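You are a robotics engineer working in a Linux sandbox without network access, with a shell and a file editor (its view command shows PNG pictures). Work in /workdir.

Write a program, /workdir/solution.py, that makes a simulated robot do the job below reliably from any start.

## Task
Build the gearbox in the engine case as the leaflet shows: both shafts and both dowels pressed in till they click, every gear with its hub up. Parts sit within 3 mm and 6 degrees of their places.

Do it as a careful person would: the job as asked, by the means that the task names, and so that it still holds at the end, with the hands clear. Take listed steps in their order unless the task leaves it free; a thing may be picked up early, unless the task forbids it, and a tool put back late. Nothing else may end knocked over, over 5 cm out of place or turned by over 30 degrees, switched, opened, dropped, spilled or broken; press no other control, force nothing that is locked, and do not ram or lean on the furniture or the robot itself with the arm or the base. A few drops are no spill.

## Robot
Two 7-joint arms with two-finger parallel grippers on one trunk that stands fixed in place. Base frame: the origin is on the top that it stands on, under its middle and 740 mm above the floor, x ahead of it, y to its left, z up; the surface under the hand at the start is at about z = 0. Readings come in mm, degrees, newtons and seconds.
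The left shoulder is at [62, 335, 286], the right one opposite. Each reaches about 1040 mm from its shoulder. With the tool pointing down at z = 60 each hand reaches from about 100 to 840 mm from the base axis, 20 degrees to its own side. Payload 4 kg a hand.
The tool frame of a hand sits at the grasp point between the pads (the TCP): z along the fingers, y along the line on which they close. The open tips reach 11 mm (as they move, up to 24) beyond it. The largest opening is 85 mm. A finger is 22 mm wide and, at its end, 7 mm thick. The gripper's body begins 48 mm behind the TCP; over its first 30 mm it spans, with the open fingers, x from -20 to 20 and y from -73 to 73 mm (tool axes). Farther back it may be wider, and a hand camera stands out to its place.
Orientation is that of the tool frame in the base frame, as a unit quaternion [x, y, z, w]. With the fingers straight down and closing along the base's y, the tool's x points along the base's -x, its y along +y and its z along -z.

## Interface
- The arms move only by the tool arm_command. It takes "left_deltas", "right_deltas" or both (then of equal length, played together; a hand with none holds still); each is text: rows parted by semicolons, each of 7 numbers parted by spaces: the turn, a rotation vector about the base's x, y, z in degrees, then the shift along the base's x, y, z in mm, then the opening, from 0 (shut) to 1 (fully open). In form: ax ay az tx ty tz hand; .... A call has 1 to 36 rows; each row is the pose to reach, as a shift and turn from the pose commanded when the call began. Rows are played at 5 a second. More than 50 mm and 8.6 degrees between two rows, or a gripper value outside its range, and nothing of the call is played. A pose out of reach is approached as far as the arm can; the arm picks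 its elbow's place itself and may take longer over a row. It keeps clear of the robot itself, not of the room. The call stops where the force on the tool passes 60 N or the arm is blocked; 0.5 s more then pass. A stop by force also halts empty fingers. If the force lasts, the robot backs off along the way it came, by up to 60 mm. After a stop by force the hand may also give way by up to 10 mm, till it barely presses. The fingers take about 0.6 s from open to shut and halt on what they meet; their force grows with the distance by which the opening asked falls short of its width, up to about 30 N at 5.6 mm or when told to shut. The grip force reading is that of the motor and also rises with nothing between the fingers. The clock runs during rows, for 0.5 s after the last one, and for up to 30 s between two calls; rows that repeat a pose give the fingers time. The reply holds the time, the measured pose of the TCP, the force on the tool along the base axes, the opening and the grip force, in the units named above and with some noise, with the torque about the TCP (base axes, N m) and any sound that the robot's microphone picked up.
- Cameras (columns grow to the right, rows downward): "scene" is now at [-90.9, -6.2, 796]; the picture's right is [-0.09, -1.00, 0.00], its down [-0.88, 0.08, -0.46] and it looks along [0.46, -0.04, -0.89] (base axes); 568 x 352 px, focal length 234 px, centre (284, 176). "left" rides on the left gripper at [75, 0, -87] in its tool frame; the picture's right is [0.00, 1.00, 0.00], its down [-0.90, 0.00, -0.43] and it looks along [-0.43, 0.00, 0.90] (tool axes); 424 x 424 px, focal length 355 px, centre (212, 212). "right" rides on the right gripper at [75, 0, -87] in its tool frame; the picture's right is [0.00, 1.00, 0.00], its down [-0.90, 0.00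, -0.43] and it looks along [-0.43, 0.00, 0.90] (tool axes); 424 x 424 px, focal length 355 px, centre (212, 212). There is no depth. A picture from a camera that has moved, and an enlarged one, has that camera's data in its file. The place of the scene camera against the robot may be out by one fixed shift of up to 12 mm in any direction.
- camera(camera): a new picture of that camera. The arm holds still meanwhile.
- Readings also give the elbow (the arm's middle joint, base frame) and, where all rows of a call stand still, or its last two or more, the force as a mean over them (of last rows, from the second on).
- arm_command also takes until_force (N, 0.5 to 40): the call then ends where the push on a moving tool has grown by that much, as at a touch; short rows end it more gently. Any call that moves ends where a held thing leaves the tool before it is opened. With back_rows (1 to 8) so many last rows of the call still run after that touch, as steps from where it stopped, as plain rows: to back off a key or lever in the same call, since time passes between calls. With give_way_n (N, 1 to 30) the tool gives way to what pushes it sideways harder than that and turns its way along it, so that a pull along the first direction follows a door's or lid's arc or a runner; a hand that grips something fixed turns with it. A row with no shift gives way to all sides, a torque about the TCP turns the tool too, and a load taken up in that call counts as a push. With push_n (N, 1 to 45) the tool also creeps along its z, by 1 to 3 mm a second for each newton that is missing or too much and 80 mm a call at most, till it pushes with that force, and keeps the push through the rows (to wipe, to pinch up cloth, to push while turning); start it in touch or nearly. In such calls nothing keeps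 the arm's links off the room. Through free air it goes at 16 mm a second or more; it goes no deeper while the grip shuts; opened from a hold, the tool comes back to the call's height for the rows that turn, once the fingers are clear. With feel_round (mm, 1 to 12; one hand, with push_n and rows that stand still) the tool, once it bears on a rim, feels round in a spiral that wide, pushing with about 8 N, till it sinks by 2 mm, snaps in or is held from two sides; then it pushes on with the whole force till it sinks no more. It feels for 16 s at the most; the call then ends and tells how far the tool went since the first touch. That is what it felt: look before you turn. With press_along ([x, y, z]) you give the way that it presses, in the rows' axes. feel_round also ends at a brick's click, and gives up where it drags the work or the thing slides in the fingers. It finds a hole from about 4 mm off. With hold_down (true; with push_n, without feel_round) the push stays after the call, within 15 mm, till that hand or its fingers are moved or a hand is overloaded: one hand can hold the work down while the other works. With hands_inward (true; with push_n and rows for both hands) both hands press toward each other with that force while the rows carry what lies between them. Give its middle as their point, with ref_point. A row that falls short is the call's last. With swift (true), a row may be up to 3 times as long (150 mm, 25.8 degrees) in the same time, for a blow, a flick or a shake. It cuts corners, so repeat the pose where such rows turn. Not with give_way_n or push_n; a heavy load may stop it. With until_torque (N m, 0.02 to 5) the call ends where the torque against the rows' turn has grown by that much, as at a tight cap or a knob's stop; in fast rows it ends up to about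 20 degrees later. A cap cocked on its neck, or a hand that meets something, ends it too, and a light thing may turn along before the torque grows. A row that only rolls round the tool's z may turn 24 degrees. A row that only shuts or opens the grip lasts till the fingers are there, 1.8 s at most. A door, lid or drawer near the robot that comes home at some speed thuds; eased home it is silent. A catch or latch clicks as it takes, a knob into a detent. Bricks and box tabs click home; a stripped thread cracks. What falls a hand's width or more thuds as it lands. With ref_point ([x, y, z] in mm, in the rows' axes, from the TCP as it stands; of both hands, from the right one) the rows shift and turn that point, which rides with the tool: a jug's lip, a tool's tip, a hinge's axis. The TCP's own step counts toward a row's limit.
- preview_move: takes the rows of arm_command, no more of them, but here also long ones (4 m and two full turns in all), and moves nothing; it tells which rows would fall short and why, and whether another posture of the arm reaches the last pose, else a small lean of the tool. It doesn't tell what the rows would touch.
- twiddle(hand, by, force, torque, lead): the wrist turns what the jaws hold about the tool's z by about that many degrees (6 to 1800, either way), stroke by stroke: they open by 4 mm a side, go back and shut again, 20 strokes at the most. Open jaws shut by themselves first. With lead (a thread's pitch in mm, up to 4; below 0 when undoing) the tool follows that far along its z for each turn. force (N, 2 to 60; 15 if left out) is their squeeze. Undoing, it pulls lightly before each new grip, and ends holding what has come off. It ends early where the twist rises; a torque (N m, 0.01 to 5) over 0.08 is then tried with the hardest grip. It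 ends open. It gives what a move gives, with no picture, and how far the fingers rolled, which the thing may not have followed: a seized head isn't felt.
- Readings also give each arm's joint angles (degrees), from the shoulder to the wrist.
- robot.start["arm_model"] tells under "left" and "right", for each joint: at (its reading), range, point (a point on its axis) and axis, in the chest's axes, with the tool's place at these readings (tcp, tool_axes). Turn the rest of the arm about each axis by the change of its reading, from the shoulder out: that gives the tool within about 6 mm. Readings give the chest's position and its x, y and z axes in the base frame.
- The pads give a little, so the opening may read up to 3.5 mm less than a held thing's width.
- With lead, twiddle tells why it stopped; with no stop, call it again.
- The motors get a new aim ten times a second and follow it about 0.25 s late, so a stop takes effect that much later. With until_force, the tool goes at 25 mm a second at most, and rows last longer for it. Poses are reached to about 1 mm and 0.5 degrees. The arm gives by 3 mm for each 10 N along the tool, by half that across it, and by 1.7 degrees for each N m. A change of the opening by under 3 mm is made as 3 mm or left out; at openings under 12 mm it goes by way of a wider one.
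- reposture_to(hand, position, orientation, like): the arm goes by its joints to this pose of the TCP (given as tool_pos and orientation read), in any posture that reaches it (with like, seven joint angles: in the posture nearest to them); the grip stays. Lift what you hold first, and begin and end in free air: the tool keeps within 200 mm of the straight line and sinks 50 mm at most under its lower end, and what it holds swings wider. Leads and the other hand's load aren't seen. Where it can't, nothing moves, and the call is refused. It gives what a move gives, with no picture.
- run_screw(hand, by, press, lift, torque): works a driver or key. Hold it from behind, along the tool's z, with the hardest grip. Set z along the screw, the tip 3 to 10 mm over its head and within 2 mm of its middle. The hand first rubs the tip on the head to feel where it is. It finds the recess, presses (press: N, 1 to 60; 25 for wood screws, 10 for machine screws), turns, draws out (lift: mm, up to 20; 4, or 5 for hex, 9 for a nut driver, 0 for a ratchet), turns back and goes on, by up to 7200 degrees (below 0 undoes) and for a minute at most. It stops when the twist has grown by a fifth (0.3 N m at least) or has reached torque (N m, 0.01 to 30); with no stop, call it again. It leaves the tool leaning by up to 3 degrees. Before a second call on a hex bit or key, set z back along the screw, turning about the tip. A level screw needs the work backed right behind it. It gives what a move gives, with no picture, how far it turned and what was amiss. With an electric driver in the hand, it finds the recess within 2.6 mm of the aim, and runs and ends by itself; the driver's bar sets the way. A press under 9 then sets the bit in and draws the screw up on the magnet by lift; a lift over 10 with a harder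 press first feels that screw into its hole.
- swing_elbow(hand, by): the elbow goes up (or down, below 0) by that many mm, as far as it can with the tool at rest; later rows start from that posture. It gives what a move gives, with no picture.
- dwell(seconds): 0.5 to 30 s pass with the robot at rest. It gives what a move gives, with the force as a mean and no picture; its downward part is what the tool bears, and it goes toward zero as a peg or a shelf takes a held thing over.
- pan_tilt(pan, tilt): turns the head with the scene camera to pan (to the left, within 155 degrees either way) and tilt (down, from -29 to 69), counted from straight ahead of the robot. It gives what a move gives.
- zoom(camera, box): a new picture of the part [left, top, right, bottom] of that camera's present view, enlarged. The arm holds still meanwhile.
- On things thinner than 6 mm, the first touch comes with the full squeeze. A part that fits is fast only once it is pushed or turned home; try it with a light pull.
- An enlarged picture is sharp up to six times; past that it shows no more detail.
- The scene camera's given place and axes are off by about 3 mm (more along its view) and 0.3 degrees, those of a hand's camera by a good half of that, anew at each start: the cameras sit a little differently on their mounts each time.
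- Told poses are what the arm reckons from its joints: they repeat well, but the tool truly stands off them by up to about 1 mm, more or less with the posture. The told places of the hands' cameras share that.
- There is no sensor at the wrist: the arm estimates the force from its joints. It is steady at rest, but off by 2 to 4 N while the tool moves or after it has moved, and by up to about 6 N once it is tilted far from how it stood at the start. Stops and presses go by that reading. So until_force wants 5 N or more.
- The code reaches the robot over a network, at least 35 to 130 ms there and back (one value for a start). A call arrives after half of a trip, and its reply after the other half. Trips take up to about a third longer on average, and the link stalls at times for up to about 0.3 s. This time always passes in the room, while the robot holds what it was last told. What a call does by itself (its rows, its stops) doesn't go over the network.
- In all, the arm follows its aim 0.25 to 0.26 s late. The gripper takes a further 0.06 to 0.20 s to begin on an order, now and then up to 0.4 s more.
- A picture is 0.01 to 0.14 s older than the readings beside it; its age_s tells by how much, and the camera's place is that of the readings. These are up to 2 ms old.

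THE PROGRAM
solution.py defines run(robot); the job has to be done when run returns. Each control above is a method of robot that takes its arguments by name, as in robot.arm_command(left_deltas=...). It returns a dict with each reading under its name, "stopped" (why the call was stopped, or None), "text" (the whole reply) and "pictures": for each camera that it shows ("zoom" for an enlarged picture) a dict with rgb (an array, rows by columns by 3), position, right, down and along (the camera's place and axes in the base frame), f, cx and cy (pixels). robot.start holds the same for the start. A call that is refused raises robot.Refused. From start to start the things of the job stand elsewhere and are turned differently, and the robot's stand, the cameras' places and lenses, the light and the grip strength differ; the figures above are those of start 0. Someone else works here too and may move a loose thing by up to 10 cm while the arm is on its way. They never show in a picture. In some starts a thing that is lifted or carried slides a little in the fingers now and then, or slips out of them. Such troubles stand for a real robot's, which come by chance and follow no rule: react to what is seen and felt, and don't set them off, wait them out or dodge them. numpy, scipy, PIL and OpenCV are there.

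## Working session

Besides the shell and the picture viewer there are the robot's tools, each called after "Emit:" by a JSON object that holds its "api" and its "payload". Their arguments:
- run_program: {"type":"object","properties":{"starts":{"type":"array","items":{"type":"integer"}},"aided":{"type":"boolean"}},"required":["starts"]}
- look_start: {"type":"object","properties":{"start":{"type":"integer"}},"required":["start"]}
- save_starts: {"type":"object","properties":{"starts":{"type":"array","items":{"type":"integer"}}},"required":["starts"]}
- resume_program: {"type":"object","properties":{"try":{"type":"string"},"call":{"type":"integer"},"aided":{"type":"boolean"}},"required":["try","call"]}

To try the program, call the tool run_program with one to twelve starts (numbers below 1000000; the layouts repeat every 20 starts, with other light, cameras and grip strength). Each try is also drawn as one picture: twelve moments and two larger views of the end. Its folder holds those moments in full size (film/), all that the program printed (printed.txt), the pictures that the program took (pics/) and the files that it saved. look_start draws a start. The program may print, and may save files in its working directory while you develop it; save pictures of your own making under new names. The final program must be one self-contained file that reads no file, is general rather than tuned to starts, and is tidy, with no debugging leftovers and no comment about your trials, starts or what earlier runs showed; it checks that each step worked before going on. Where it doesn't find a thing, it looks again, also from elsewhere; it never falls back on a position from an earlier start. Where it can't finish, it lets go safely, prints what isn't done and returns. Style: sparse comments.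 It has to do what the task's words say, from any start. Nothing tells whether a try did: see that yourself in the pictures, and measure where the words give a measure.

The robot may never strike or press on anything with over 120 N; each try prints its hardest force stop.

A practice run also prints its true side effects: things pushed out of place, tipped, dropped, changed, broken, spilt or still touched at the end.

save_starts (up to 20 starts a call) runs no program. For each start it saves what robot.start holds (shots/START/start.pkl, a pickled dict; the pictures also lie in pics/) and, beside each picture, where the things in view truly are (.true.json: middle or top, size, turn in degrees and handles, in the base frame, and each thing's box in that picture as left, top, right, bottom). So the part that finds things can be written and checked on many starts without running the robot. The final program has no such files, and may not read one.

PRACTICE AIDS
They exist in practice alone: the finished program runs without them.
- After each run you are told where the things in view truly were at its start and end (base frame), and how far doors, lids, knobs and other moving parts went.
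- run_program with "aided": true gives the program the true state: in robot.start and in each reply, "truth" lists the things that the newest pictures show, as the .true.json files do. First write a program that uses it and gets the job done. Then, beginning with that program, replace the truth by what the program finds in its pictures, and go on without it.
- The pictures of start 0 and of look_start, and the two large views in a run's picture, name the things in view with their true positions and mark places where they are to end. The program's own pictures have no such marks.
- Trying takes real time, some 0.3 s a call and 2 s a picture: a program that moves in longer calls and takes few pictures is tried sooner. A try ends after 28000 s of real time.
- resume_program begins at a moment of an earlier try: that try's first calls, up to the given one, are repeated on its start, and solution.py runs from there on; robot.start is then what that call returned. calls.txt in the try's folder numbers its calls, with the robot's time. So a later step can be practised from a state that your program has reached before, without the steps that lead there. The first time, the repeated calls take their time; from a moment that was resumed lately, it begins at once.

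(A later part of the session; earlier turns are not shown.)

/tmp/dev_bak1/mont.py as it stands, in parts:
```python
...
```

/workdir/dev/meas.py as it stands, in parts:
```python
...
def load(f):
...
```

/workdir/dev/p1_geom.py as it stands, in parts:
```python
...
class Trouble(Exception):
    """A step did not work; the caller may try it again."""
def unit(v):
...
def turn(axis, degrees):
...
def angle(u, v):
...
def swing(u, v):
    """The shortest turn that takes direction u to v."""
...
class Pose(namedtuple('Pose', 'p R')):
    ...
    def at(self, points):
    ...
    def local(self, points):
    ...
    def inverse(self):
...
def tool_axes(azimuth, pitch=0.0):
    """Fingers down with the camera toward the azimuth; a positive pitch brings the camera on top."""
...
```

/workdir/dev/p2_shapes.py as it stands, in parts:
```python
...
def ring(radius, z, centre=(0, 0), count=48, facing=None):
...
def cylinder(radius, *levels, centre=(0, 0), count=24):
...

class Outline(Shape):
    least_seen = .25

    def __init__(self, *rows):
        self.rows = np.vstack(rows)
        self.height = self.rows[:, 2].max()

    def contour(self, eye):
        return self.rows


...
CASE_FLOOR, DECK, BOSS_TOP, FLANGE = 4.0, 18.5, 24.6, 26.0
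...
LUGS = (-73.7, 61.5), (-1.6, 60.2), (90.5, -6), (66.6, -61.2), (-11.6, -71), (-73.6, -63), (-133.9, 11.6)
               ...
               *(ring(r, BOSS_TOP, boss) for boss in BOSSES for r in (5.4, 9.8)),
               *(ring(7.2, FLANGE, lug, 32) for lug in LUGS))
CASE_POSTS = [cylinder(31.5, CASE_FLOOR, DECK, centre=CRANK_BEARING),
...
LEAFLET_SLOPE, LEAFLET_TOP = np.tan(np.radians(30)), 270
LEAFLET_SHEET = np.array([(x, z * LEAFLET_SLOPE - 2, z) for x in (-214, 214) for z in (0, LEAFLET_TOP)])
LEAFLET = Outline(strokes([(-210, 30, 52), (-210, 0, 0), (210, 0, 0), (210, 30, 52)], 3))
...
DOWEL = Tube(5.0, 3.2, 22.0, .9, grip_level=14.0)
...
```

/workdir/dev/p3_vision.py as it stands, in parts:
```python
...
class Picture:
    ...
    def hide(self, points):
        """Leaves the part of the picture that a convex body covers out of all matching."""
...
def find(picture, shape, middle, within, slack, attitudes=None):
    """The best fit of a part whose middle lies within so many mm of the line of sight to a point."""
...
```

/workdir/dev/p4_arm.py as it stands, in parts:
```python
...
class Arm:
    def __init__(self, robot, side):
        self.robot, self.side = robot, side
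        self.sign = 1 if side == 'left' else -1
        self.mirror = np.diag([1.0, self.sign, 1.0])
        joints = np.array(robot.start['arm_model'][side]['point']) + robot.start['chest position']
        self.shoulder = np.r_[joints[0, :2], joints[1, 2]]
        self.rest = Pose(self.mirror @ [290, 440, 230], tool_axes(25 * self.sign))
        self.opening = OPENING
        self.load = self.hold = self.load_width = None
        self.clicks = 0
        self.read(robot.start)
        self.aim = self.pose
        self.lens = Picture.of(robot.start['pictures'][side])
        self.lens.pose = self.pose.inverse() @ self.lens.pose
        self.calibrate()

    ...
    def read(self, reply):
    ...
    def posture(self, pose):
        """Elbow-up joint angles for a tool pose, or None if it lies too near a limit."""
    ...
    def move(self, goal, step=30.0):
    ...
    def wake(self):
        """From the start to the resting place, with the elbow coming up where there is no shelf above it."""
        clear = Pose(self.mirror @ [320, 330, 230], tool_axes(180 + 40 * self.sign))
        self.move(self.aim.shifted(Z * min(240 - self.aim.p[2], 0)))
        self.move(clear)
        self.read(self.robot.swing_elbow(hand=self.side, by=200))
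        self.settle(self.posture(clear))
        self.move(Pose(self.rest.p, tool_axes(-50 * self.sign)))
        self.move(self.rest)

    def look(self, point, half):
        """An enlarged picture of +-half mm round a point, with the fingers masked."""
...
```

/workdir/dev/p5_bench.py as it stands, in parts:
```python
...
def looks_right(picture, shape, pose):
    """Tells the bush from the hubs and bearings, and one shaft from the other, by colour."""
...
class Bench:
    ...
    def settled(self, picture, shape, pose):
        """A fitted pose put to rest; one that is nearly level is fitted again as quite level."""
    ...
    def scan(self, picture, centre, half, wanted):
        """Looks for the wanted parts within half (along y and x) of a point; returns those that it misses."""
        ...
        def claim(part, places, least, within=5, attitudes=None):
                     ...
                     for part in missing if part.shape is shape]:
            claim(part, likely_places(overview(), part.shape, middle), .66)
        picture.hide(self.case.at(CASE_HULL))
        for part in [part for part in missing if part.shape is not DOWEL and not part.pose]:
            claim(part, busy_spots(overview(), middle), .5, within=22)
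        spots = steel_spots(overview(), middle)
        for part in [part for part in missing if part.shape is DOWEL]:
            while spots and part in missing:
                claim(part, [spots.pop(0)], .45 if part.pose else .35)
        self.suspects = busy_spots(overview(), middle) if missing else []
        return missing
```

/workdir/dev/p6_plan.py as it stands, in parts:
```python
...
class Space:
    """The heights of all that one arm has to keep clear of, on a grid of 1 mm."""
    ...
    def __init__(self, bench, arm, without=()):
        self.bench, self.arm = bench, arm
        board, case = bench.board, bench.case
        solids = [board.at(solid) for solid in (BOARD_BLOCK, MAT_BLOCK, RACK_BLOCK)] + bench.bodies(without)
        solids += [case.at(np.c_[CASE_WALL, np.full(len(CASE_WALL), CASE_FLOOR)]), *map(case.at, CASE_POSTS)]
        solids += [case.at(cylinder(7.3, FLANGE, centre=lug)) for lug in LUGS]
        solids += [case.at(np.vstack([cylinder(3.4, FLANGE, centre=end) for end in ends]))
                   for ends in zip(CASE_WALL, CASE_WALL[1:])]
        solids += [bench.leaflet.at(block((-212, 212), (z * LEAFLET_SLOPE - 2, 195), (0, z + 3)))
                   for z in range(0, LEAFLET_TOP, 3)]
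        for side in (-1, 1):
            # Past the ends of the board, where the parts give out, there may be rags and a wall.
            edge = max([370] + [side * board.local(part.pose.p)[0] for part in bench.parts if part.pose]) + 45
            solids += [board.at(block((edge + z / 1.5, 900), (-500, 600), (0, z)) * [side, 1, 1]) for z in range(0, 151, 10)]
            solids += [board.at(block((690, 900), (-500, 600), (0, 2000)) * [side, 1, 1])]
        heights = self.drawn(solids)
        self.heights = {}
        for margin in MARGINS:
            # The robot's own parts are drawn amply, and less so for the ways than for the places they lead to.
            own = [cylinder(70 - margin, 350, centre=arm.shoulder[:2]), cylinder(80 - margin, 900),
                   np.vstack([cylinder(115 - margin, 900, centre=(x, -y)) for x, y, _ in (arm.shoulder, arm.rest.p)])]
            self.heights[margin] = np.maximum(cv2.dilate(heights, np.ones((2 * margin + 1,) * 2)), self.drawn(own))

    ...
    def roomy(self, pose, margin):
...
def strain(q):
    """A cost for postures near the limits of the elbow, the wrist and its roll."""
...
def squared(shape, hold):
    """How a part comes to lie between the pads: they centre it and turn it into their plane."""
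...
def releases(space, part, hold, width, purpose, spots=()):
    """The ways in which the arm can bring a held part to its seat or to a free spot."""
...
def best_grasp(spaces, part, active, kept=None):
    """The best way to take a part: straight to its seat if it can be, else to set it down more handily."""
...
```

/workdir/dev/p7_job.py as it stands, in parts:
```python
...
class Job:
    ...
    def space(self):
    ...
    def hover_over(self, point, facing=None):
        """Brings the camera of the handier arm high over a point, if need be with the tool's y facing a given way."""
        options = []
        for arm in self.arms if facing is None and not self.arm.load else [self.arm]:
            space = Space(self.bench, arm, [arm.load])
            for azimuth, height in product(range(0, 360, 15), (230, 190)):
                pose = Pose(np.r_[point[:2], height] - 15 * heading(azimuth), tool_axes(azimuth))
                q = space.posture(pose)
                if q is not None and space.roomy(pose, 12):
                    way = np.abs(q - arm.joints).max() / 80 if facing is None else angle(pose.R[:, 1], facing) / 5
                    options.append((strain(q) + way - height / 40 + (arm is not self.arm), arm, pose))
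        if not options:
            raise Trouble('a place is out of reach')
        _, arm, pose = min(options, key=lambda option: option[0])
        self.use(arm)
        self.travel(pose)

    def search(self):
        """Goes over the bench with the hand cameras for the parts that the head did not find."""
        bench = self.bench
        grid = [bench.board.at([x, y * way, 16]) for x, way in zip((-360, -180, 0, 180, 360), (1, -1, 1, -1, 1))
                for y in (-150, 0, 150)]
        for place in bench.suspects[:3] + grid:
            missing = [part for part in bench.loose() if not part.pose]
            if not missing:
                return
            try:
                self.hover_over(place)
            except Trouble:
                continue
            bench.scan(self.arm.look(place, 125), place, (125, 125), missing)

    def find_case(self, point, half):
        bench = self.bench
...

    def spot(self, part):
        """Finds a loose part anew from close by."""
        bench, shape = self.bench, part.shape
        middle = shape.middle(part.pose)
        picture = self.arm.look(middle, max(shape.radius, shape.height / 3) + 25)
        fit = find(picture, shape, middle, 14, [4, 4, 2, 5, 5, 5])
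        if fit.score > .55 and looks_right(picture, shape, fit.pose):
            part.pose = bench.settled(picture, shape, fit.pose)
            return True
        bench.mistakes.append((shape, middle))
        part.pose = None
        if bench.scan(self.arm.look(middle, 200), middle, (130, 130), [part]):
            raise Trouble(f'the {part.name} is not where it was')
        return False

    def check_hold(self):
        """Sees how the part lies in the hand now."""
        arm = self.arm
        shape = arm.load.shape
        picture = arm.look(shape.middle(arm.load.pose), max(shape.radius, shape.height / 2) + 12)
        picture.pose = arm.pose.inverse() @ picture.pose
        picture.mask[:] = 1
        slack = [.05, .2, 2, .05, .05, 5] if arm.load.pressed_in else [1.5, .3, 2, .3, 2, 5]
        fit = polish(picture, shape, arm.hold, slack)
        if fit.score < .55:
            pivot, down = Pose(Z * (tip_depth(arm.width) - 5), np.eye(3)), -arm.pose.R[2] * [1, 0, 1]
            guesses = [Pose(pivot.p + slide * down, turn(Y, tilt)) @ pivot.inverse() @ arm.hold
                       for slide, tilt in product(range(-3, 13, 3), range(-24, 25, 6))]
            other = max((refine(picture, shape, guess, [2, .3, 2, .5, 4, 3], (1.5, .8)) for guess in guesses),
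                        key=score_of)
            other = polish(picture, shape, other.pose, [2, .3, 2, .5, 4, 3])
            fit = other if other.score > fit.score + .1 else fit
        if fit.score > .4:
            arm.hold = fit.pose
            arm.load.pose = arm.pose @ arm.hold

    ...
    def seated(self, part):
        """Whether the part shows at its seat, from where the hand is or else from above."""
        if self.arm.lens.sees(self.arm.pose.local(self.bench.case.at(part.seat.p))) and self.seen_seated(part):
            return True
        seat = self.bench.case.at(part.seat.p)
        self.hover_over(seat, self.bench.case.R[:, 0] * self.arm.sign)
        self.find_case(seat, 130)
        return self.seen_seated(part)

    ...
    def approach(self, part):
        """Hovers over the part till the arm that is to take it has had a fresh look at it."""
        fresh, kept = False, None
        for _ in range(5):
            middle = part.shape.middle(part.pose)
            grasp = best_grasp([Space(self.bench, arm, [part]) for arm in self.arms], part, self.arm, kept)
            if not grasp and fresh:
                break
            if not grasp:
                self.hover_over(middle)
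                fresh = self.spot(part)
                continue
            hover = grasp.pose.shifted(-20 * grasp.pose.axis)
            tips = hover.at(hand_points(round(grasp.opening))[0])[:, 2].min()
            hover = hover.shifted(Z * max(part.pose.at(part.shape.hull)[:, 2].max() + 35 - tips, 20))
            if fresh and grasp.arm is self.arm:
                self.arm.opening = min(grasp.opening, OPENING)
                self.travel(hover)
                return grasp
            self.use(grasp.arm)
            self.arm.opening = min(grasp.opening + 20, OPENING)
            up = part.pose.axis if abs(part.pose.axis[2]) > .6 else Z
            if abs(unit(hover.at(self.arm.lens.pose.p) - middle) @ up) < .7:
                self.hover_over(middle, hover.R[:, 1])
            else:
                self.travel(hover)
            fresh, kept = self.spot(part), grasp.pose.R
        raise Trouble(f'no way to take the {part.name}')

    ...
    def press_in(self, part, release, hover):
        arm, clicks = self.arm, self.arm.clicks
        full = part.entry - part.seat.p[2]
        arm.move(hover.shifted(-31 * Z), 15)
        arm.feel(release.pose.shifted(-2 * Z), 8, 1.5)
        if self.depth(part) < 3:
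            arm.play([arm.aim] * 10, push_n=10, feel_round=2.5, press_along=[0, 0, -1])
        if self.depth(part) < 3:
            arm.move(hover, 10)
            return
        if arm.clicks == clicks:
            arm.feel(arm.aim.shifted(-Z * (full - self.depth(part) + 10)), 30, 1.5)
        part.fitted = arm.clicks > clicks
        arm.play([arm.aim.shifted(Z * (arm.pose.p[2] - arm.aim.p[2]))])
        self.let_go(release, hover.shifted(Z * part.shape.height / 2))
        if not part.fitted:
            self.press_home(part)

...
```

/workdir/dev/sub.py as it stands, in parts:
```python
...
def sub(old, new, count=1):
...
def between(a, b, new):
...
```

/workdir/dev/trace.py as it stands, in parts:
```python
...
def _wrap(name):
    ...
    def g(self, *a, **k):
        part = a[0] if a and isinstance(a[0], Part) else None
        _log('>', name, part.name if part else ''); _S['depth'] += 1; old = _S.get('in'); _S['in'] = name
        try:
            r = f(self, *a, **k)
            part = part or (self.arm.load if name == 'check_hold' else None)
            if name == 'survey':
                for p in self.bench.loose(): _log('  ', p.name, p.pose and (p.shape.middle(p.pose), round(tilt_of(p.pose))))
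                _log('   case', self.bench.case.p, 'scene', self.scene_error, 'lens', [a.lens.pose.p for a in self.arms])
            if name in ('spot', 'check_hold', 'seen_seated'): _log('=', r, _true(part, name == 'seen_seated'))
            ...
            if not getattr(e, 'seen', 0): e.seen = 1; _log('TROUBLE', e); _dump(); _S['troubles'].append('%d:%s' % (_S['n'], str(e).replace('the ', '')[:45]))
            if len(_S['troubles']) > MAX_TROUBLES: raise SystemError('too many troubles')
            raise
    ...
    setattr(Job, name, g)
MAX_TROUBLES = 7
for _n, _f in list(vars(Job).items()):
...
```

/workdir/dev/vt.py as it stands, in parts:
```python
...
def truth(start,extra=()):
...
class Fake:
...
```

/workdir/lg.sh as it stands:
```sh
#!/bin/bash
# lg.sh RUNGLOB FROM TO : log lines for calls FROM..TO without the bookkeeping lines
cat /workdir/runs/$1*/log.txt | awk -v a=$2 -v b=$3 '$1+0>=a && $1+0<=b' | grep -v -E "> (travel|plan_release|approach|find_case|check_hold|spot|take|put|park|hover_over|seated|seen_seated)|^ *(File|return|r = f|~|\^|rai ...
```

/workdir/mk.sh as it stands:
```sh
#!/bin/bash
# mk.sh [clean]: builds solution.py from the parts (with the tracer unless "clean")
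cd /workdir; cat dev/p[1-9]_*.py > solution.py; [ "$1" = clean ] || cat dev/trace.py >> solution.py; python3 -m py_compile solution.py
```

```bash
cd /workdir && cat > /tmp/e.py <<'EOF'
exec(open('/workdir/dev/sub.py').read())
sub("for x in (-214, 214) for z in (0, LEAFLET_TOP)])","for x in range(-216, 217, 24) for z in range(0, LEAFLET_TOP + 1, 15)])")
sub('''class Outline(Shape):
    least_seen = .25

    def __init__(self, *rows):
        self.rows = np.vstack(rows)
''','''class Outline(Shape):
    def __init__(self, *rows, least_seen=.25):
        self.rows, self.least_seen = np.vstack(rows), least_seen
''')
sub("               *(ring(7.2, FLANGE, lug, 32) for lug in LUGS))","               *(ring(7.2, FLANGE, lug, 32) for lug in LUGS), least_seen=.09)")
sub("self.rest = Pose(self.mirror @ [290, 440, 230], tool_axes(25 * self.sign))","self.rest = Pose(self.mirror @ [130, 520, 260], tool_axes(10 * self.sign))")
sub("self.move(Pose(self.rest.p, tool_axes(-50 * self.sign)))","self.move(Pose(self.mirror @ [290, 440, 230], tool_axes(-50 * self.sign)))")
between("            own = [cylinder(70 - margin","            self.heights[margin]",'''            own = [cylinder(66 - margin, 350, centre=arm.shoulder[:2]), cylinder(80 - margin, 900),
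                   cylinder(66 - margin, 900, centre=arm.shoulder[:2] * [1, -1]),
                   cylinder(115 - margin, 900, centre=arm.rest.p[:2] * [1, -1])]
''')
between("            for azimuth, height in product(range(0, 360, 15), (230, 190)):","        if not options:",'''            for azimuth, pitch, away in product(range(0, 360, 15), (0, -20, 20), (210, 170)):
                R = tool_axes(azimuth, pitch)
                pose = Pose(point - R @ [15, 0, away], R)
                q = space.posture(pose)
                if q is not None and space.roomy(pose, 12):
                    way = np.abs(q - arm.joints).max() / 80 if facing is None else angle(R[:, 1], facing) / 5
                    options.append((strain(q) + way + abs(pitch) / 5 - away / 40 + (arm is not self.arm), arm, pose))
''')
sub("        self.hover_over(seat, self.bench.case.R[:, 0] * self.arm.sign)","        self.hover_over(seat, self.bench.case.R[:, 0] * self.arm.sign)")
between("    def spot(self, part):","    def check_hold",'''    def spot(self, part):
        """Finds a loose part anew from close by; tells whether it lay where it was thought to."""
        bench, shape = self.bench, part.shape
        middle = shape.middle(part.pose)
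        picture = self.arm.look(middle, max(shape.radius, shape.height / 3) + 25)
        picture.hide(bench.leaflet.at(LEAFLET_SHEET))
        fit = find(picture, shape, middle, 14, [4, 4, 2, 5, 5, 5])
        if fit.score > .6 and looks_right(picture, shape, fit.pose):
            part.pose = bench.settled(picture, shape, fit.pose)
            return True
        part.pose = None
        bench.scan(self.arm.look(middle, 200), middle, (130, 130), [part])
        if not part.pose or np.linalg.norm(shape.middle(part.pose) - middle) > 20:
            bench.mistakes.append((shape, middle))
        if not part.pose:
            raise Trouble(f'the {part.name} is not where it was')
        return False

''')
sub('''            if abs(unit(hover.at(self.arm.lens.pose.p) - middle) @ up) < .7:''','''            if looks and not fresh or abs(unit(hover.at(self.arm.lens.pose.p) - middle) @ up) < .7:''')
sub('''        for _ in range(5):
            middle = part.shape.middle(part.pose)''','''        for looks in range(5):
            middle = part.shape.middle(part.pose)''')
sub("claim(part, [spots.pop(0)], .45 if part.pose else .35)","claim(part, [spots.pop(0)], .6 if picture.pose.p[2] < 600 else .45 if part.pose else .35)")
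sub('''            bench.scan(self.arm.look(place, 125), place, (125, 125), missing)
''','''            bench.scan(self.arm.look(place, 125), place, (125, 125), missing)
        bench.mistakes.clear()
''')
sub('MAX_TROUBLES = 7','MAX_TROUBLES = 7')
sub("if len(_S['troubles']) > MAX_TROUBLES:","if len(_S['troubles']) > MAX_TROUBLES or len({t.split(':')[1] for t in _S['troubles'][-3:]} | {len(_S['troubles']) > 2}) == 2 and len(_S['troubles']) > 2 and 'slip' not in _S['troubles'][-1]:")
EOF
python3 /tmp/e.py && ./mk.sh && cat > /tmp/b4.py <<'EOF'
exec(open('/workdir/dev/vt.py').read())
# plan every loose part of every layout from the truth
import json
def pose_from(t,shape,board):
    c=np.array(t['centre']); tl=t['tilt']
    if 5<tl<60:
        l=board.local(c); d=np.array([np.sign(l[0]),0,0]) if abs(l[0])-350>abs(l[1])-130 else np.array([0,np.sign(l[1]),0]); d=board.R@d
        R=swing(Z,unit(Z*np.cos(np.radians(tl))+d*np.sin(np.radians(tl))))
    elif 60<=tl<120: R=turn(Z,t['yaw'] if 'yaw' in t else 0)@turn(Y,90)
    else: R=np.eye(3)
    return Pose(c-R[:,2]*shape.height/2,R)
for n in map(int,sys.argv[1:]):
    T=truth(n); job=Job(Fake(n)); b=job.bench
    bc=[t for t in T if t['name']=='gearbox parts board'][0]['centre']; R=turn(Z,-90)
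    b.board=Pose(np.array([bc[0],bc[1],0.]),R); b.case=Pose(np.array([bc[0]-25,bc[1]-22,14.]),R); b.leaflet=Pose(np.array([bc[0]+181,bc[1],0.]),R)
    dow=[t for t in T if t['name']=='hollow dowel']
    for p in b.parts:
        ts=[dow.pop()] if p.shape is DOWEL and dow else [t for t in T if t['name']==p.name]
        if ts: p.pose=pose_from(ts[0],p.shape,b.board)
    for a in job.arms: a.aim=a.pose=a.rest; a.joints=a.posture(a.rest)
    s=''
    for p in b.parts:
        if p.pose and not p.pressed_in:
            g=best_grasp([Space(b,a,[p]) for a in job.arms],p,job.arm)
            if not g: s+=' NONE:%s%s'%(p.name,p.shape.middle(p.pose).round())
            else:
                job.arm=g.arm; hold=squared(p.shape,g.pose.inverse()@p.pose); rel=angle(g.pose.axis,-p.pose.axis)
                fit=bool(releases(Space(b,g.arm,[p]),p,hold,g.width,'fit'))
                s+=' %s%.0f'%(g.arm.side[0],g.cost)+('/p%.0f'%rel if rel>5 else '')+('' if fit else '*')
        p.fitted=True
    print(n,s,flush=True)
EOF
(python3 /tmp/b4.py 0 1 2 3 4 5 6 7 8 9 > /tmp/o1.txt 2>&1 &  python3 /tmp/b4.py 10 11 12 13 14 15 16 17 18 19 > /tmp/o2.txt 2>&1; wait); cat /tmp/o1.txt /tmp/o2.txt
```

```text
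0  r7/p10 r4 r4 r3 r6/p20 r2 l6/p20 l7/p20
1  r5 l5 l4 l3 l4 r4 l4
2  r5 l7/p10 l3 l3 l4 r5 r3 r3
3  r5 l7/p10 l4 l3 l6/p10 r8/p20 l5/p10 l5/p10
4  r5 l5 l5 l3 l4 r4 l5/p10 r10/p30
5  r6 l5 l5 l5/p10 l12/p50 r7/p10 l6/p10
6  r6/p10 NONE:large silver gear[200. 437.   8.] r9/p20 r3 l5 r4 r3/p10 r5
7  r5 r5 r3 r4 l7 r4 l5/p10 r4
8  r5 l5 l3 l3 l3 l6/p20 l2 l4
9  r5 l5 l4 l3 r10/p30 r7/p20 r2 r3
10  l11/p40 l3 l3 l3 l3 r4 r4 r4/p10
11  r5 r4 r3 r3 l13/p40 r4 r5/p20 r5
12  r5 l6 l11/p40 l9/p30 l4 r7/p20 r3/p10 r3
13  r5 r4 r3 r4 l10/p30 r4 l4 l7/p20
14  r5 r4 r3 r3 l5 r7/p10 l3 r7
15  r5 l7/p10 l4 l7/p40 l4 r6 r4/p10 r3
16  r9/p20 l6 l4 l3 l4 r4 r2 r3
17  r8/p20 l5 l7/p10 l3 l4 r3 l6 l4
18  r5 r4 r5 r5/p10 l7/p10 r4 l4 r4
19  r5 r4 r7/p10 r3 l5 r5/p10 l4 r4
```

```bash
cd /workdir && cat > /tmp/e.py <<'EOF'
exec(open('/workdir/dev/sub.py').read())
sub("edge = max([370] + [side * board.local(part.pose.p)[0] for part in bench.parts if part.pose]) + 45","edge = max([400] + [side * board.local(part.pose.p)[0] for part in bench.parts if part.pose]) + 45")
EOF
python3 /tmp/e.py && ./mk.sh && python3 /tmp/b4.py 6; python3 -c "
import pickle; s=pickle.load(open('/workdir/shots/0/start.pkl','rb')); print(s['arm_model']['left']['range'])"
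```

```text
6  r6/p10 NONE:large silver gear[200. 437.   8.] r9/p20 r3 l5 r4 r3/p10 r5
[[-175.0, 175.0], [-126.0, 126.0], [-175.0, 175.0], [2.0, 145.0], [-175.0, 175.0], [-117.0, 117.0], [-175.0, 175.0]]
```

Emit:
{"api": "run_program", "payload": {"starts": [3,4,5,6,7,8], "aided": true}}

```text
start 3: the program ran to its end; ended at 546 s after 322 calls; force stops 0; side effects: none; picture: runs/020_start3/film.png
truly, at the start (base frame, mm): largest silver gear middle [127.0, 121.0, 8.0], turned 13.0 degrees; small black gear middle [248.0, -228.0, 20.0], turned -175.0 degrees; large silver gear middle [405.0, 318.0, 17.0], turned 160.0 degrees; middle black gear middle [205.0, -357.0, 20.0], turned -38.0 degrees; small silver gear middle [313.0, 138.0, 20.0], turned -112.0 degrees; large black gear middle [150.0, -121.0, 14.0], turned -84.0 degrees; smallest silver gear middle [149.0, 266.0, 8.0], turned 57.0 degrees; bronze bush middle [271.0, -373.0, 18.0], turned 36.0 degrees; black main shaft middle [390.0, -230.0, 71.0], turned -90.0 degrees; silver countershaft middle [390.0, -290.0, 71.0], turned -90.0 degrees; hollow dowel middle [364.0, 109.0, 17.0], turned -90.0 degrees; hollow dowel middle [429.0, -157.0, 17.0], turned -159.0 degrees; gearbox leaflet middle [565.0, -91.0, 133.0], turned -90.0 degrees; gearbox parts board middle [300.0, -40.0, 15.0], turned -90.0 degrees; left engine case middle [271.0, -40.0, 27.0], turned -90.0 degrees
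truly, at the end (base frame, mm): largest silver gear middle [275.0, -103.0, 44.0], turned -64.0 degrees; large silver gear middle [275.0, -103.0, 60.0], turned 130.0 degrees; small silver gear middle [275.0, -103.0, 76.0], turned -157.0 degrees; large black gear middle [275.0, -62.0, 92.0], turned 6.0 degrees; smallest silver gear middle [275.0, -103.0, 92.0], turned 146.0 degrees; bronze bush middle [275.0, -103.0, 105.0], turned 20.0 degrees; black main shaft middle [275.0, -62.0, 75.0], turned -60.0 degrees; silver countershaft middle [275.0, -103.0, 75.0], turned -75.0 degrees; hollow dowel middle [241.0, 47.0, 41.0], turned 137.0 degrees; hollow dowel middle [318.0, -136.0, 41.0], turned -165.0 degrees; orange shop t-shirt middle [357.0, 533.0, 44.0], its own corners (two of the hem, then the upper outer ends) [[349.0, 627.0, 3.0], [376.0, 523.0, 2.0], [229.0, 614.0, 12.0], [417.0, 602.0, 1.0]], the middle of its top edge [326.0, 423.0, 5.0], 12% lying open
fitted 12, 322 calls, sim 546 s, real 307 s []

start 4: the program ran to its end; ended at 709 s after 402 calls; force stops 0; side effects: none; picture: runs/020_start4/film.png
truly, at the start (base frame, mm): largest silver gear middle [235.0, 286.0, 20.0], turned -122.0 degrees; small black gear middle [449.0, 34.0, 20.0], turned 32.0 degrees; large silver gear middle [430.0, 296.0, 20.0], turned -16.0 degrees; middle black gear middle [183.0, -326.0, 8.0], turned 73.0 degrees; small silver gear middle [469.0, 101.0, 20.0], turned 113.0 degrees; large black gear middle [199.0, -107.0, 14.0], turned -139.0 degrees; smallest silver gear middle [191.0, 185.0, 8.0], turned -30.0 degrees; bronze bush middle [204.0, -418.0, 6.0], turned 160.0 degrees; black main shaft middle [440.0, -230.0, 71.0], turned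 -90.0 degrees; silver countershaft middle [440.0, -290.0, 71.0], turned -90.0 degrees; hollow dowel middle [310.0, 118.0, 17.0], turned 146.0 degrees; hollow dowel middle [501.0, 177.0, 5.0], turned 177.0 degrees; left engine case middle [321.0, -40.0, 27.0], turned -90.0 degrees; gearbox parts board middle [350.0, -40.0, 15.0], turned -90.0 degrees; gearbox leaflet middle [621.0, 4.0, 133.0], turned -87.0 degrees
truly, at the end (base frame, mm): largest silver gear middle [370.0, -170.0, 44.0], turned -105.0 degrees; small black gear middle [379.0, -130.0, 60.0], turned -7.0 degrees; large silver gear middle [370.0, -171.0, 60.0], turned -46.0 degrees; small silver gear middle [370.0, -171.0, 76.0], turned 40.0 degrees; large black gear middle [379.0, -131.0, 92.0], turned -63.0 degrees; smallest silver gear middle [370.0, -171.0, 92.0], turned -124.0 degrees; bronze bush middle [370.0, -171.0, 105.0], turned -129.0 degrees; black main shaft middle [379.0, -131.0, 75.0], turned -74.0 degrees; silver countershaft middle [370.0, -171.0, 75.0], turned -58.0 degrees; hollow dowel middle [369.0, -17.0, 41.0], turned -4.0 degrees; hollow dowel middle [456.0, 119.0, 17.0], turned 160.0 degrees; gearbox parts board middle [401.0, -98.0, 15.0], turned -95.0 degrees; gearbox leaflet middle [644.0, -3.0, 133.0], turned -93.0 degrees; left engine case middle [380.0, -108.0, 27.0], turned -103.0 degrees; orange shop t-shirt middle [407.0, 533.0, 44.0], its own corners (two of the hem, then the upper outer ends) [[399.0, 627.0, 3.0], [426.0, 523.0, 2.0], [279.0, 614.0, 12.0], [467.0, 602.0, 1.0]], the middle of its top edge [376.0, 423.0, 5.0], 12% lying open
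SystemError: too many troubles
fitted 11, 402 calls, sim 709 s, real 390 s ['175:smallest silver gear slipped out', '223:large black gear slipped out', '362:second dowel has been moved', '382:second dowel has been moved', '402:second dowel has been moved']

start 5: the program ran to its end; ended at 524 s after 304 calls; force stops 0; side effects: none; picture: runs/020_start5/film.png
truly, at the start (base frame, mm): largest silver gear middle [144.0, 133.0, 14.0], turned -160.0 degrees; small black gear middle [306.0, -141.0, 20.0], turned -180.0 degrees; large silver gear middle [394.0, 325.0, 20.0], turned 13.0 degrees; middle black gear middle [162.0, -321.0, 16.0], turned 68.0 degrees; small silver gear middle [390.0, -100.0, 20.0], turned -51.0 degrees; large black gear middle [150.0, -91.0, 14.0], turned 67.0 degrees; smallest silver gear middle [159.0, 214.0, 15.0], turned 48.0 degrees; black main shaft middle [390.0, -180.0, 71.0], turned -90.0 degrees; silver countershaft middle [390.0, -240.0, 71.0], turned -90.0 degrees; hollow dowel middle [373.0, 134.0, 18.0], turned 75.0 degrees; gearbox leaflet middle [558.0, 21.0, 133.0], turned -94.0 degrees; gearbox parts board middle [300.0, 10.0, 15.0], turned -90.0 degrees; left engine case middle [271.0, 10.0, 27.0], turned -90.0 degrees
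truly, at the end (base frame, mm): largest silver gear middle [275.0, -53.0, 44.0], turned 127.0 degrees; large silver gear middle [275.0, -53.0, 60.0], turned 11.0 degrees; small silver gear middle [275.0, -53.0, 76.0], turned -80.0 degrees; large black gear middle [275.0, -12.0, 92.0], turned -175.0 degrees; smallest silver gear middle [276.0, -53.0, 92.0], turned 43.0 degrees; bronze bush middle [275.0, -53.0, 105.0], turned -60.0 degrees; black main shaft middle [275.0, -12.0, 75.0], turned -60.0 degrees; silver countershaft middle [275.0, -53.0, 75.0], turned -30.0 degrees; hollow dowel middle [374.0, 134.0, 18.0], turned 75.0 degrees; orange shop t-shirt middle [357.0, 583.0, 44.0], its own corners (two of the hem, then the upper outer ends) [[349.0, 677.0, 3.0], [376.0, 573.0, 2.0], [229.0, 664.0, 12.0], [417.0, 652.0, 1.0]], the middle of its top edge [326.0, 473.0, 5.0], 12% lying open
SystemError: too many troubles
fitted 11, 304 calls, sim 523 s, real 317 s ['288:no free way for right arm', '296:no free way for right arm', '304:no free way for right arm']

start 6: the program ran to its end; ended at 61 s after 28 calls; force stops 0; side effects: none; picture: runs/020_start6/film.png
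truly, at the start (base frame, mm): largest silver gear middle [175.0, 319.0, 20.0], turned 154.0 degrees; small black gear middle [440.0, 88.0, 15.0], turned 49.0 degrees; large silver gear middle [200.0, 437.0, 8.0], turned -54.0 degrees; middle black gear middle [194.0, -245.0, 20.0], turned 138.0 degrees; small silver gear middle [423.0, 176.0, 20.0], turned 103.0 degrees; large black gear middle [121.0, -70.0, 8.0], turned 12.0 degrees; smallest silver gear middle [134.0, 196.0, 8.0], turned 145.0 degrees; bronze bush middle [351.0, -172.0, 18.0], turned 95.0 degrees; black main shaft middle [390.0, -130.0, 71.0], turned -90.0 degrees; silver countershaft middle [390.0, -190.0, 71.0], turned -90.0 degrees; hollow dowel middle [392.0, 229.0, 17.0], turned -38.0 degrees; hollow dowel middle [422.0, -162.0, 17.0], turned 177.0 degrees; gearbox leaflet middle [575.0, 47.0, 133.0], turned -88.0 degrees; gearbox parts board middle [300.0, 60.0, 15.0], turned -90.0 degrees; left engine case middle [271.0, 60.0, 27.0], turned -90.0 degrees; orange shop t-shirt middle [358.0, 633.0, 44.0], its own corners (two of the hem, then the upper outer ends) [[350.0, 727.0, 3.0], [376.0, 623.0, 2.0], [229.0, 714.0, 12.0], [417.0, 702.0, 1.0]], the middle of its top edge [326.0, 523.0, 5.0], 12% lying open
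truly, at the end (base frame, mm): largest silver gear middle [175.0, 319.0, 20.0], turned 154.0 degrees; small black gear middle [440.0, 88.0, 15.0], turned 49.0 degrees; large silver gear middle [200.0, 437.0, 8.0], turned -54.0 degrees; middle black gear middle [194.0, -245.0, 20.0], turned 138.0 degrees; small silver gear middle [423.0, 176.0, 20.0], turned 103.0 degrees; large black gear middle [121.0, -70.0, 8.0], turned 12.0 degrees; smallest silver gear middle [134.0, 196.0, 8.0], turned 145.0 degrees; bronze bush middle [351.0, -172.0, 18.0], turned 95.0 degrees; black main shaft middle [390.0, -130.0, 71.0], turned -90.0 degrees; silver countershaft middle [390.0, -190.0, 71.0], turned -90.0 degrees; hollow dowel middle [392.0, 229.0, 17.0], turned -38.0 degrees; hollow dowel middle [422.0, -162.0, 17.0], turned 177.0 degrees; gearbox leaflet middle [575.0, 47.0, 133.0], turned -88.0 degrees; gearbox parts board middle [300.0, 60.0, 15.0], turned -90.0 degrees; left engine case middle [271.0, 60.0, 27.0], turned -90.0 degrees; orange shop t-shirt middle [358.0, 633.0, 44.0], its own corners (two of the hem, then the upper outer ends) [[350.0, 727.0, 3.0], [376.0, 623.0, 2.0], [229.0, 714.0, 12.0], [417.0, 702.0, 1.0]], the middle of its top edge [326.0, 523.0, 5.0], 12% lying open
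SystemError: too many troubles
fitted 0, 28 calls, sim 61 s, real 75 s ['28:no free way for right arm', '28:no free way for right arm', '28:no free way for right arm']

start 7: the program ran to its end; ended at 292 s after 180 calls; force stops 0; side effects: none; picture: runs/020_start7/film.png
truly, at the start (base frame, mm): largest silver gear middle [133.0, 68.0, 8.0], turned 101.0 degrees; small black gear middle [414.0, -190.0, 20.0], turned -126.0 degrees; large silver gear middle [341.0, 222.0, 20.0], turned 113.0 degrees; middle black gear middle [175.0, -357.0, 20.0], turned 16.0 degrees; small silver gear middle [378.0, 114.0, 20.0], turned -121.0 degrees; large black gear middle [153.0, -131.0, 15.0], turned 56.0 degrees; smallest silver gear middle [202.0, 193.0, 20.0], turned 81.0 degrees; bronze bush middle [378.0, -438.0, 18.0], turned 7.0 degrees; black main shaft middle [390.0, -280.0, 71.0], turned -90.0 degrees; silver countershaft middle [390.0, -340.0, 71.0], turned -90.0 degrees; hollow dowel middle [255.0, -270.0, 17.0], turned 105.0 degrees; hollow dowel middle [427.0, -55.0, 17.0], turned 134.0 degrees; gearbox leaflet middle [561.0, -59.0, 133.0], turned -88.0 degrees; left engine case middle [271.0, -90.0, 27.0], turned -90.0 degrees; gearbox parts board middle [300.0, -90.0, 15.0], turned -90.0 degrees
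truly, at the end (base frame, mm): largest silver gear middle [275.0, -153.0, 44.0], turned 57.0 degrees; small black gear middle [275.0, -112.0, 60.0], turned -84.0 degrees; large silver gear middle [275.0, -153.0, 60.0], turned 154.0 degrees; middle black gear middle [175.0, -357.0, 20.0], turned 16.0 degrees; small silver gear middle [275.0, -153.0, 76.0], turned -135.0 degrees; large black gear middle [153.0, -131.0, 15.0], turned 56.0 degrees; smallest silver gear middle [202.0, 193.0, 20.0], turned 81.0 degrees; black main shaft middle [275.0, -112.0, 75.0], turned -61.0 degrees; silver countershaft middle [275.0, -153.0, 75.0], turned -15.0 degrees; hollow dowel middle [255.0, -270.0, 17.0], turned 104.0 degrees; hollow dowel middle [427.0, -55.0, 17.0], turned 134.0 degrees; orange shop t-shirt middle [358.0, 483.0, 44.0], its own corners (two of the hem, then the upper outer ends) [[350.0, 577.0, 3.0], [376.0, 473.0, 2.0], [229.0, 564.0, 12.0], [417.0, 552.0, 1.0]], the middle of its top edge [326.0, 373.0, 5.0], 12% lying open
SystemError: too many troubles
fitted 6, 180 calls, sim 292 s, real 190 s ['69:largest silver gear has been moved', '164:no free way for left arm', '172:no free way for left arm', '180:no free way for left arm']

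start 8: the program ran to its end; ended at 596 s after 373 calls; force stops 0; side effects: none; picture: runs/020_start8/film.png
truly, at the start (base frame, mm): largest silver gear middle [126.0, 190.0, 8.0], turned 3.0 degrees; small black gear middle [418.0, 128.0, 20.0], turned 112.0 degrees; large silver gear middle [422.0, 381.0, 20.0], turned 166.0 degrees; middle black gear middle [207.0, -198.0, 20.0], turned 61.0 degrees; small silver gear middle [356.0, 265.0, 20.0], turned -143.0 degrees; large black gear middle [310.0, -174.0, 20.0], turned -51.0 degrees; smallest silver gear middle [219.0, 396.0, 20.0], turned 159.0 degrees; bronze bush middle [272.0, -248.0, 18.0], turned -113.0 degrees; black main shaft middle [390.0, -130.0, 71.0], turned -90.0 degrees; silver countershaft middle [390.0, -190.0, 71.0], turned -90.0 degrees; gearbox leaflet middle [566.0, 108.0, 133.0], turned -93.0 degrees; gearbox parts board middle [300.0, 60.0, 15.0], turned -90.0 degrees; left engine case middle [271.0, 60.0, 27.0], turned -90.0 degrees; orange shop t-shirt middle [358.0, 633.0, 44.0], its own corners (two of the hem, then the upper outer ends) [[350.0, 727.0, 3.0], [376.0, 623.0, 2.0], [229.0, 714.0, 12.0], [417.0, 702.0, 1.0]], the middle of its top edge [326.0, 523.0, 5.0], 12% lying open
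truly, at the end (base frame, mm): largest silver gear middle [275.0, -3.0, 44.0], turned -40.0 degrees; large silver gear middle [275.0, -3.0, 60.0], turned 119.0 degrees; small silver gear middle [275.0, -3.0, 76.0], turned 160.0 degrees; large black gear middle [275.0, 38.0, 92.0], turned -20.0 degrees; smallest silver gear middle [276.0, -3.0, 92.0], turned -153.0 degrees; black main shaft middle [275.0, 38.0, 75.0], turned -44.0 degrees; silver countershaft middle [275.0, -3.0, 75.0], turned -90.0 degrees; hollow dowel middle [318.0, -36.0, 41.0], turned -122.0 degrees; orange shop t-shirt middle [358.0, 633.0, 44.0], its own corners (two of the hem, then the upper outer ends) [[350.0, 727.0, 3.0], [376.0, 623.0, 2.0], [229.0, 714.0, 12.0], [417.0, 702.0, 1.0]], the middle of its top edge [326.0, 523.0, 5.0], 12% lying open
fitted 12, 373 calls, sim 596 s, real 361 s ['129:small silver gear slipped out', '151:small silver gear slipped out', '173:small silver gear slipped out']
```

```bash
cd /workdir && cat > an.sh <<'EOF'
#!/bin/bash
# an.sh RUN : large forces, stops and case positions in a log
cat /workdir/runs/$1*/log.txt | python3 -c "
import sys,re
last=None
for l in sys.stdin:
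    m=re.search(r'F \[\s*(\S+)\s+(\S+)\s+(\S+?)\s*\]',l); big=m and max(abs(float(v)) for v in m.groups())>9 and 'snap' not in l
    c=re.search(r'~ refine \S+ \[\s*(\S+)\s+(\S+)\s+(\S+?)\s*\] moved \[\s*(\S+)\s+(\S+)',l); mv=c and max(abs(float(c[4])),abs(float(c[5])))>3
    if big or mv or 'TROUBLE' in l or 'stopped' in l and 'FORCE' not in l or 'REFUSED' in l or 'thud' in l or 'feel_round' in l or '> press_home' in l or '> search' in l: print(re.sub(' +',' ',l.rstrip())[:${2:-150}])
"
EOF
chmod +x an.sh; ./an.sh 020_start4; python3 dev/mont.py /tmp/m.png 3 1 $(ls runs/020_start4/film/* | tail -6)
```

```text
175 292.1 . rep r [209. 170. 161.4] az174 t0.3 F [-0.9 -0.2 0.1] w 0.0 ['heard: thud', 'stopped (right hand): the held thing left the tool']
175 292.1 TROUBLE the smallest silver gear slipped out
223 373.6 . arm l [ 194.7 -107.4 68.7] az181 t16.9 F [-0.1 0.5 -0.1] w 26.4 ['stopped in row 6 (left hand): the held thing left the tool']
223 373.6 TROUBLE the large black gear slipped out
362 628.2 TROUBLE the second dowel has been moved
382 666.5 TROUBLE the second dowel has been moved
402 708.6 TROUBLE the second dowel has been moved
 if len(_S['troubles']) > MAX_TROUBLES or len({t.split(':')[1] for t in _S['troubles'][-3:]} | {len(_S['troubles']) > 2}) == 2 and len(_S['troubles'])
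```

View /tmp/m.png

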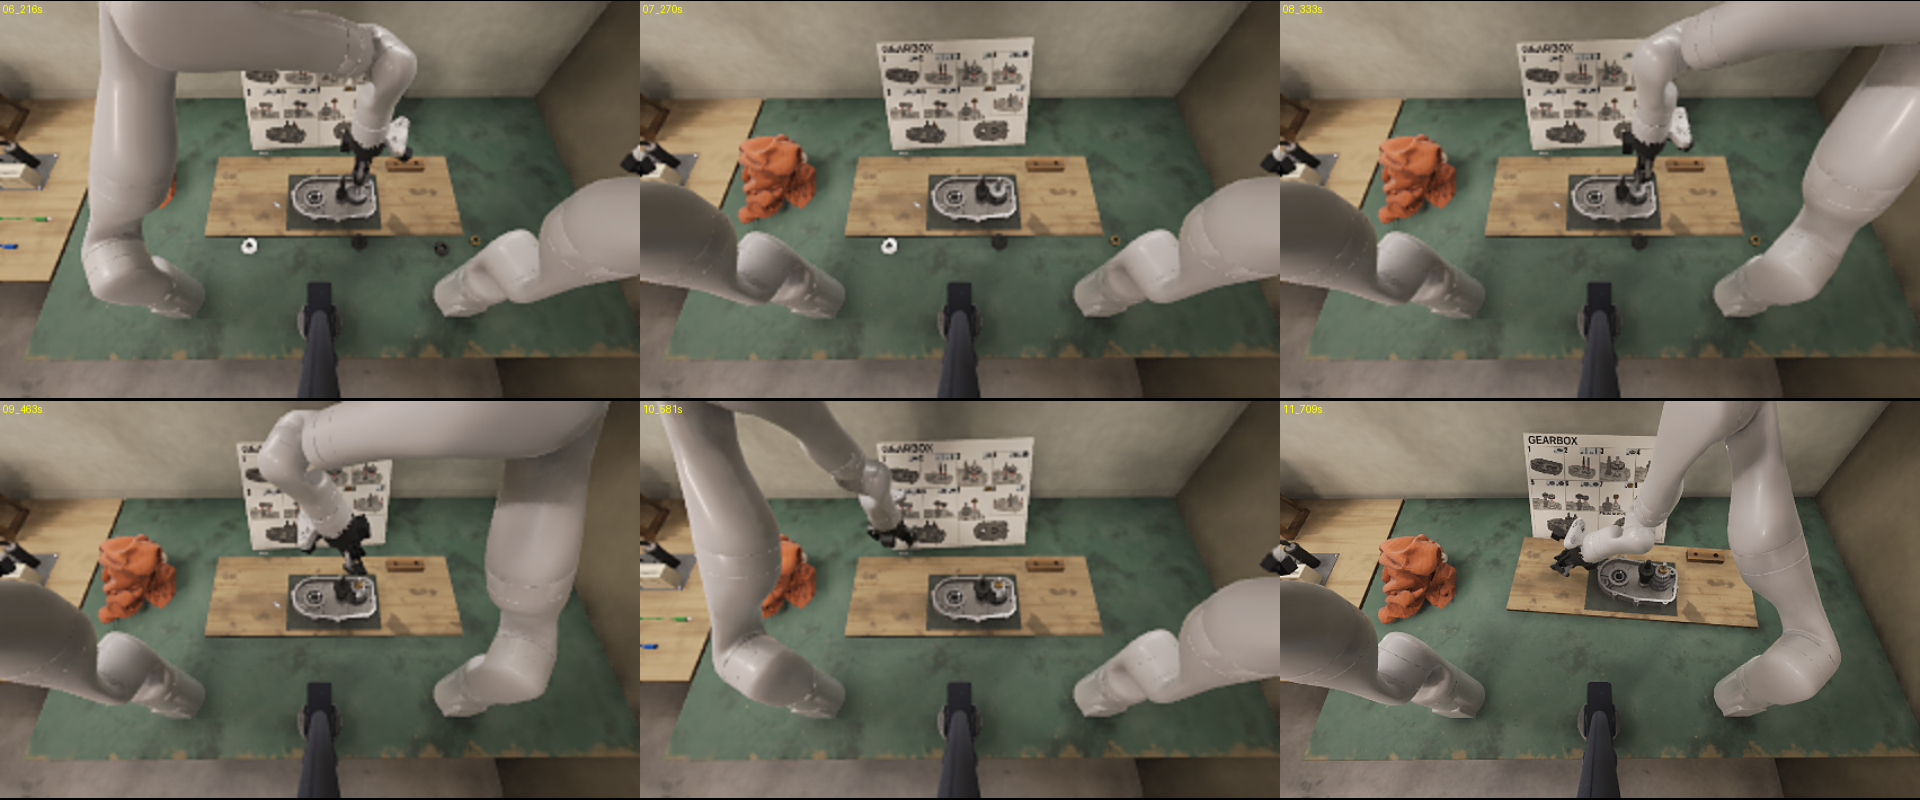

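```bash
cd /workdir && ./lg.sh 020_start4 350 402 130 | grep -v -E "^ *[0-9]+ [0-9.]+ (large|small|middle|bronze|first)|> |refine"
```

```text
350 597.2 . arm l [391.4 179.6 38.6] az-15 t0.3 F [ 0.1 -1. -0.7] w 34.5 
351 598.4 . arm l [391.9 179.2 73.8] az-15 t0.2 F [ 1.2 -0.7 -2. ] w 34.5 
352 602.4 . rep l [334.9 444.7 182.7] az-3 t0.2 F [ 0.4 -0.7 -2. ] w 34.5 
353 605.1 . rep l [130. 519.4 259.8] az10 t0.2 F [ 0.5 -1. -2. ] w 34.5 
354 606.1 . arm l [130.4 519.5 259.6] az10 t0.2 F [ 0.5 -1. -2. ] w 34.5 
355 610.1 . rep r [ 486.7 -224.2 252.6] az49 t42.5 F [-0.6 -0.8 -1.4] w 44.4 
356 613.9 . rep r [381.3 151.4 129.5] az76 t44.7 F [-1.8 2.1 -0.6] w 44.4 
357 615.1 . arm r [381.1 151.1 81.7] az76 t44.7 F [-1.1 1. -1.2] w 44.4 
358 615.1 ~ find 0.84 [386.2 180.4 15.5] moved [-2. 0.2 -1.4] tilt 87.4
358 615.1 = True TRUE [387.0, 180.0, 17.0] t90 err [-0.9 0. 0. ]
359 625.9 . rep r [378.3 151.3 81.9] az75 t44.8 F [-0.8 -0.8 -1.5] w 44.4 
360 627.1 . arm r [378.4 151.2 81.8] az75 t45.3 F [-1.9 -0.5 -2.1] w 23.7 
360 627.1 = grasp 6.9 right [382. 164.9 38.2] w 10 open 24
361 628.2 . arm r [378.2 151.3 52.2] az75 t45.1 F [0. 2. 0.5] w 23.7 
362 628.2 ~ polish 0.01 [386.1 180.2 17. ] moved [-0. 0.2 0. ] tilt 90.0
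362 628.2 TROUBLE the second dowel has been moved
363 629.6 . arm r [378.1 151.2 52. ] az75 t45.1 F [0.1 1.8 0.5] w 33.6 
364 631.0 . arm r [378.4 151.2 119.7] az75 t45.1 F [-0.5 0.1 -1.3] w 33.6 
365 634.3 . rep r [ 490.3 -466.5 200.9] az24 t27.8 F [ 0.8 0.9 -1.3] w 33.6 
366 637.5 . rep r [ 129.9 -520.3 259.9] az-10 t0.2 F [ 0.5 1.6 -0.3] w 33.6 
367 638.5 . arm r [ 130.1 -520.5 259.8] az-10 t0.2 F [ 0.4 1.7 -0.2] w 33.6 
374 639.6 second dowel (array([442.5, 150.5, 17.3]), 92)
374 639.6 case [364.2 -89.6 14. ] scene [ 5.1 -2.6 -7.9] lens [array([ 72.8, 0.4, -83.9]), array([ 75.8, -0.8, -87.5])]
375 646.8 . rep r [ 502.1 -247.7 256.5] az45 t42.9 F [ 0.3 -2.1 -1.2] w 33.6 
376 650.7 . rep r [431.4 123.7 130. ] az68 t43.3 F [0. 1.3 0.1] w 33.6 
377 651.9 . arm r [432. 123.8 82.5] az68 t43.3 F [-2.8 1.5 0.2] w 44.4 
378 651.9 ~ find 0.85 [443.7 151.2 16.2] moved [ 1.2 0.7 -1.1] tilt 87.9
378 651.9 = True TRUE [444.0, 151.0, 17.0] t90 err [-0.4 -0. 0. ]
379 663.9 . rep r [433.2 123.3 81.7] az70 t44.8 F [-0.6 1.6 0.1] w 44.4 
380 665.3 . arm r [433.2 123.2 81.7] az70 t44.8 F [-0.5 1.7 0.4] w 23.7 
380 665.3 = grasp 6.9 right [438.3 136.2 38.2] w 10 open 24
381 666.5 . arm r [433.7 123. 52.2] az70 t44.8 F [-1. 1.1 1.1] w 23.7 
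382 666.5 ~ polish 0.33 [445. 149.2 17. ] moved [ 1.4 -1.8 -0. ] tilt 90.0
382 666.5 TROUBLE the second dowel has been moved
383 667.9 . arm r [433.8 122.9 52.3] az70 t44.8 F [-1.2 0.9 1. ] w 33.6 
384 669.3 . arm r [433.7 122.7 121.2] az70 t44.8 F [-1.7 1.1 -2.2] w 33.6 
385 676.6 . rep r [ 496.1 -245. 251.3] az46 t43.1 F [ 0.8 -0.2 -2.4] w 33.6 
386 680.5 . rep r [ 129.6 -519.7 259.9] az-10 t0.1 F [ 2. -0.1 0.3] w 33.6 
387 681.5 . arm r [ 129.9 -519.7 259.8] az-10 t0.2 F [2. 0.1 0.2] w 33.6 
394 682.6 second dowel (array([443.6, 151. , 17. ]), 90)
394 682.6 case [364.7 -99.5 14. ] scene [ 5.1 -2.6 -7.9] lens [array([ 72.8, 0.4, -83.9]), array([ 75.8, -0.8, -87.5])]
395 689.5 . rep r [ 495.9 -244.7 251.3] az46 t43.0 F [-0.6 -0.8 -0.9] w 33.6 
396 693.3 . rep r [433.7 123. 120.2] az70 t45.1 F [-0.8 -1.8 -0.8] w 33.6 
397 694.5 . arm r [433.9 122.5 81.5] az70 t45.1 F [-0.9 -1.4 -1.2] w 44.4 
398 694.5 ~ find 0.86 [443.7 145.4 15.9] moved [ 0.1 -5.6 -1.1] tilt 87.3
398 694.5 = True TRUE [444.0, 145.0, 17.0] t90 err [-0.4 0.1 0. ]
399 706.0 . rep r [433.2 116.6 81.8] az70 t44.7 F [ 0.8 -0.8 -1.8] w 44.4 
400 707.4 . arm r [433.3 116.6 81.8] az71 t44.8 F [-0.1 -0.5 -1.5] w 24.3 
400 707.4 = grasp 7.0 right [438.3 130.3 38.2] w 10 open 24
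401 708.6 . arm r [433.8 116.6 51.6] az71 t44.8 F [-1.4 0. -0.7] w 24.3 
402 708.6 ~ polish 0.01 [443.4 144.4 17. ] moved [-0.2 -0.7 -0. ] tilt 90.0
402 708.6 TROUBLE the second dowel has been moved
402 708.6 Traceback (most recent call last):
```

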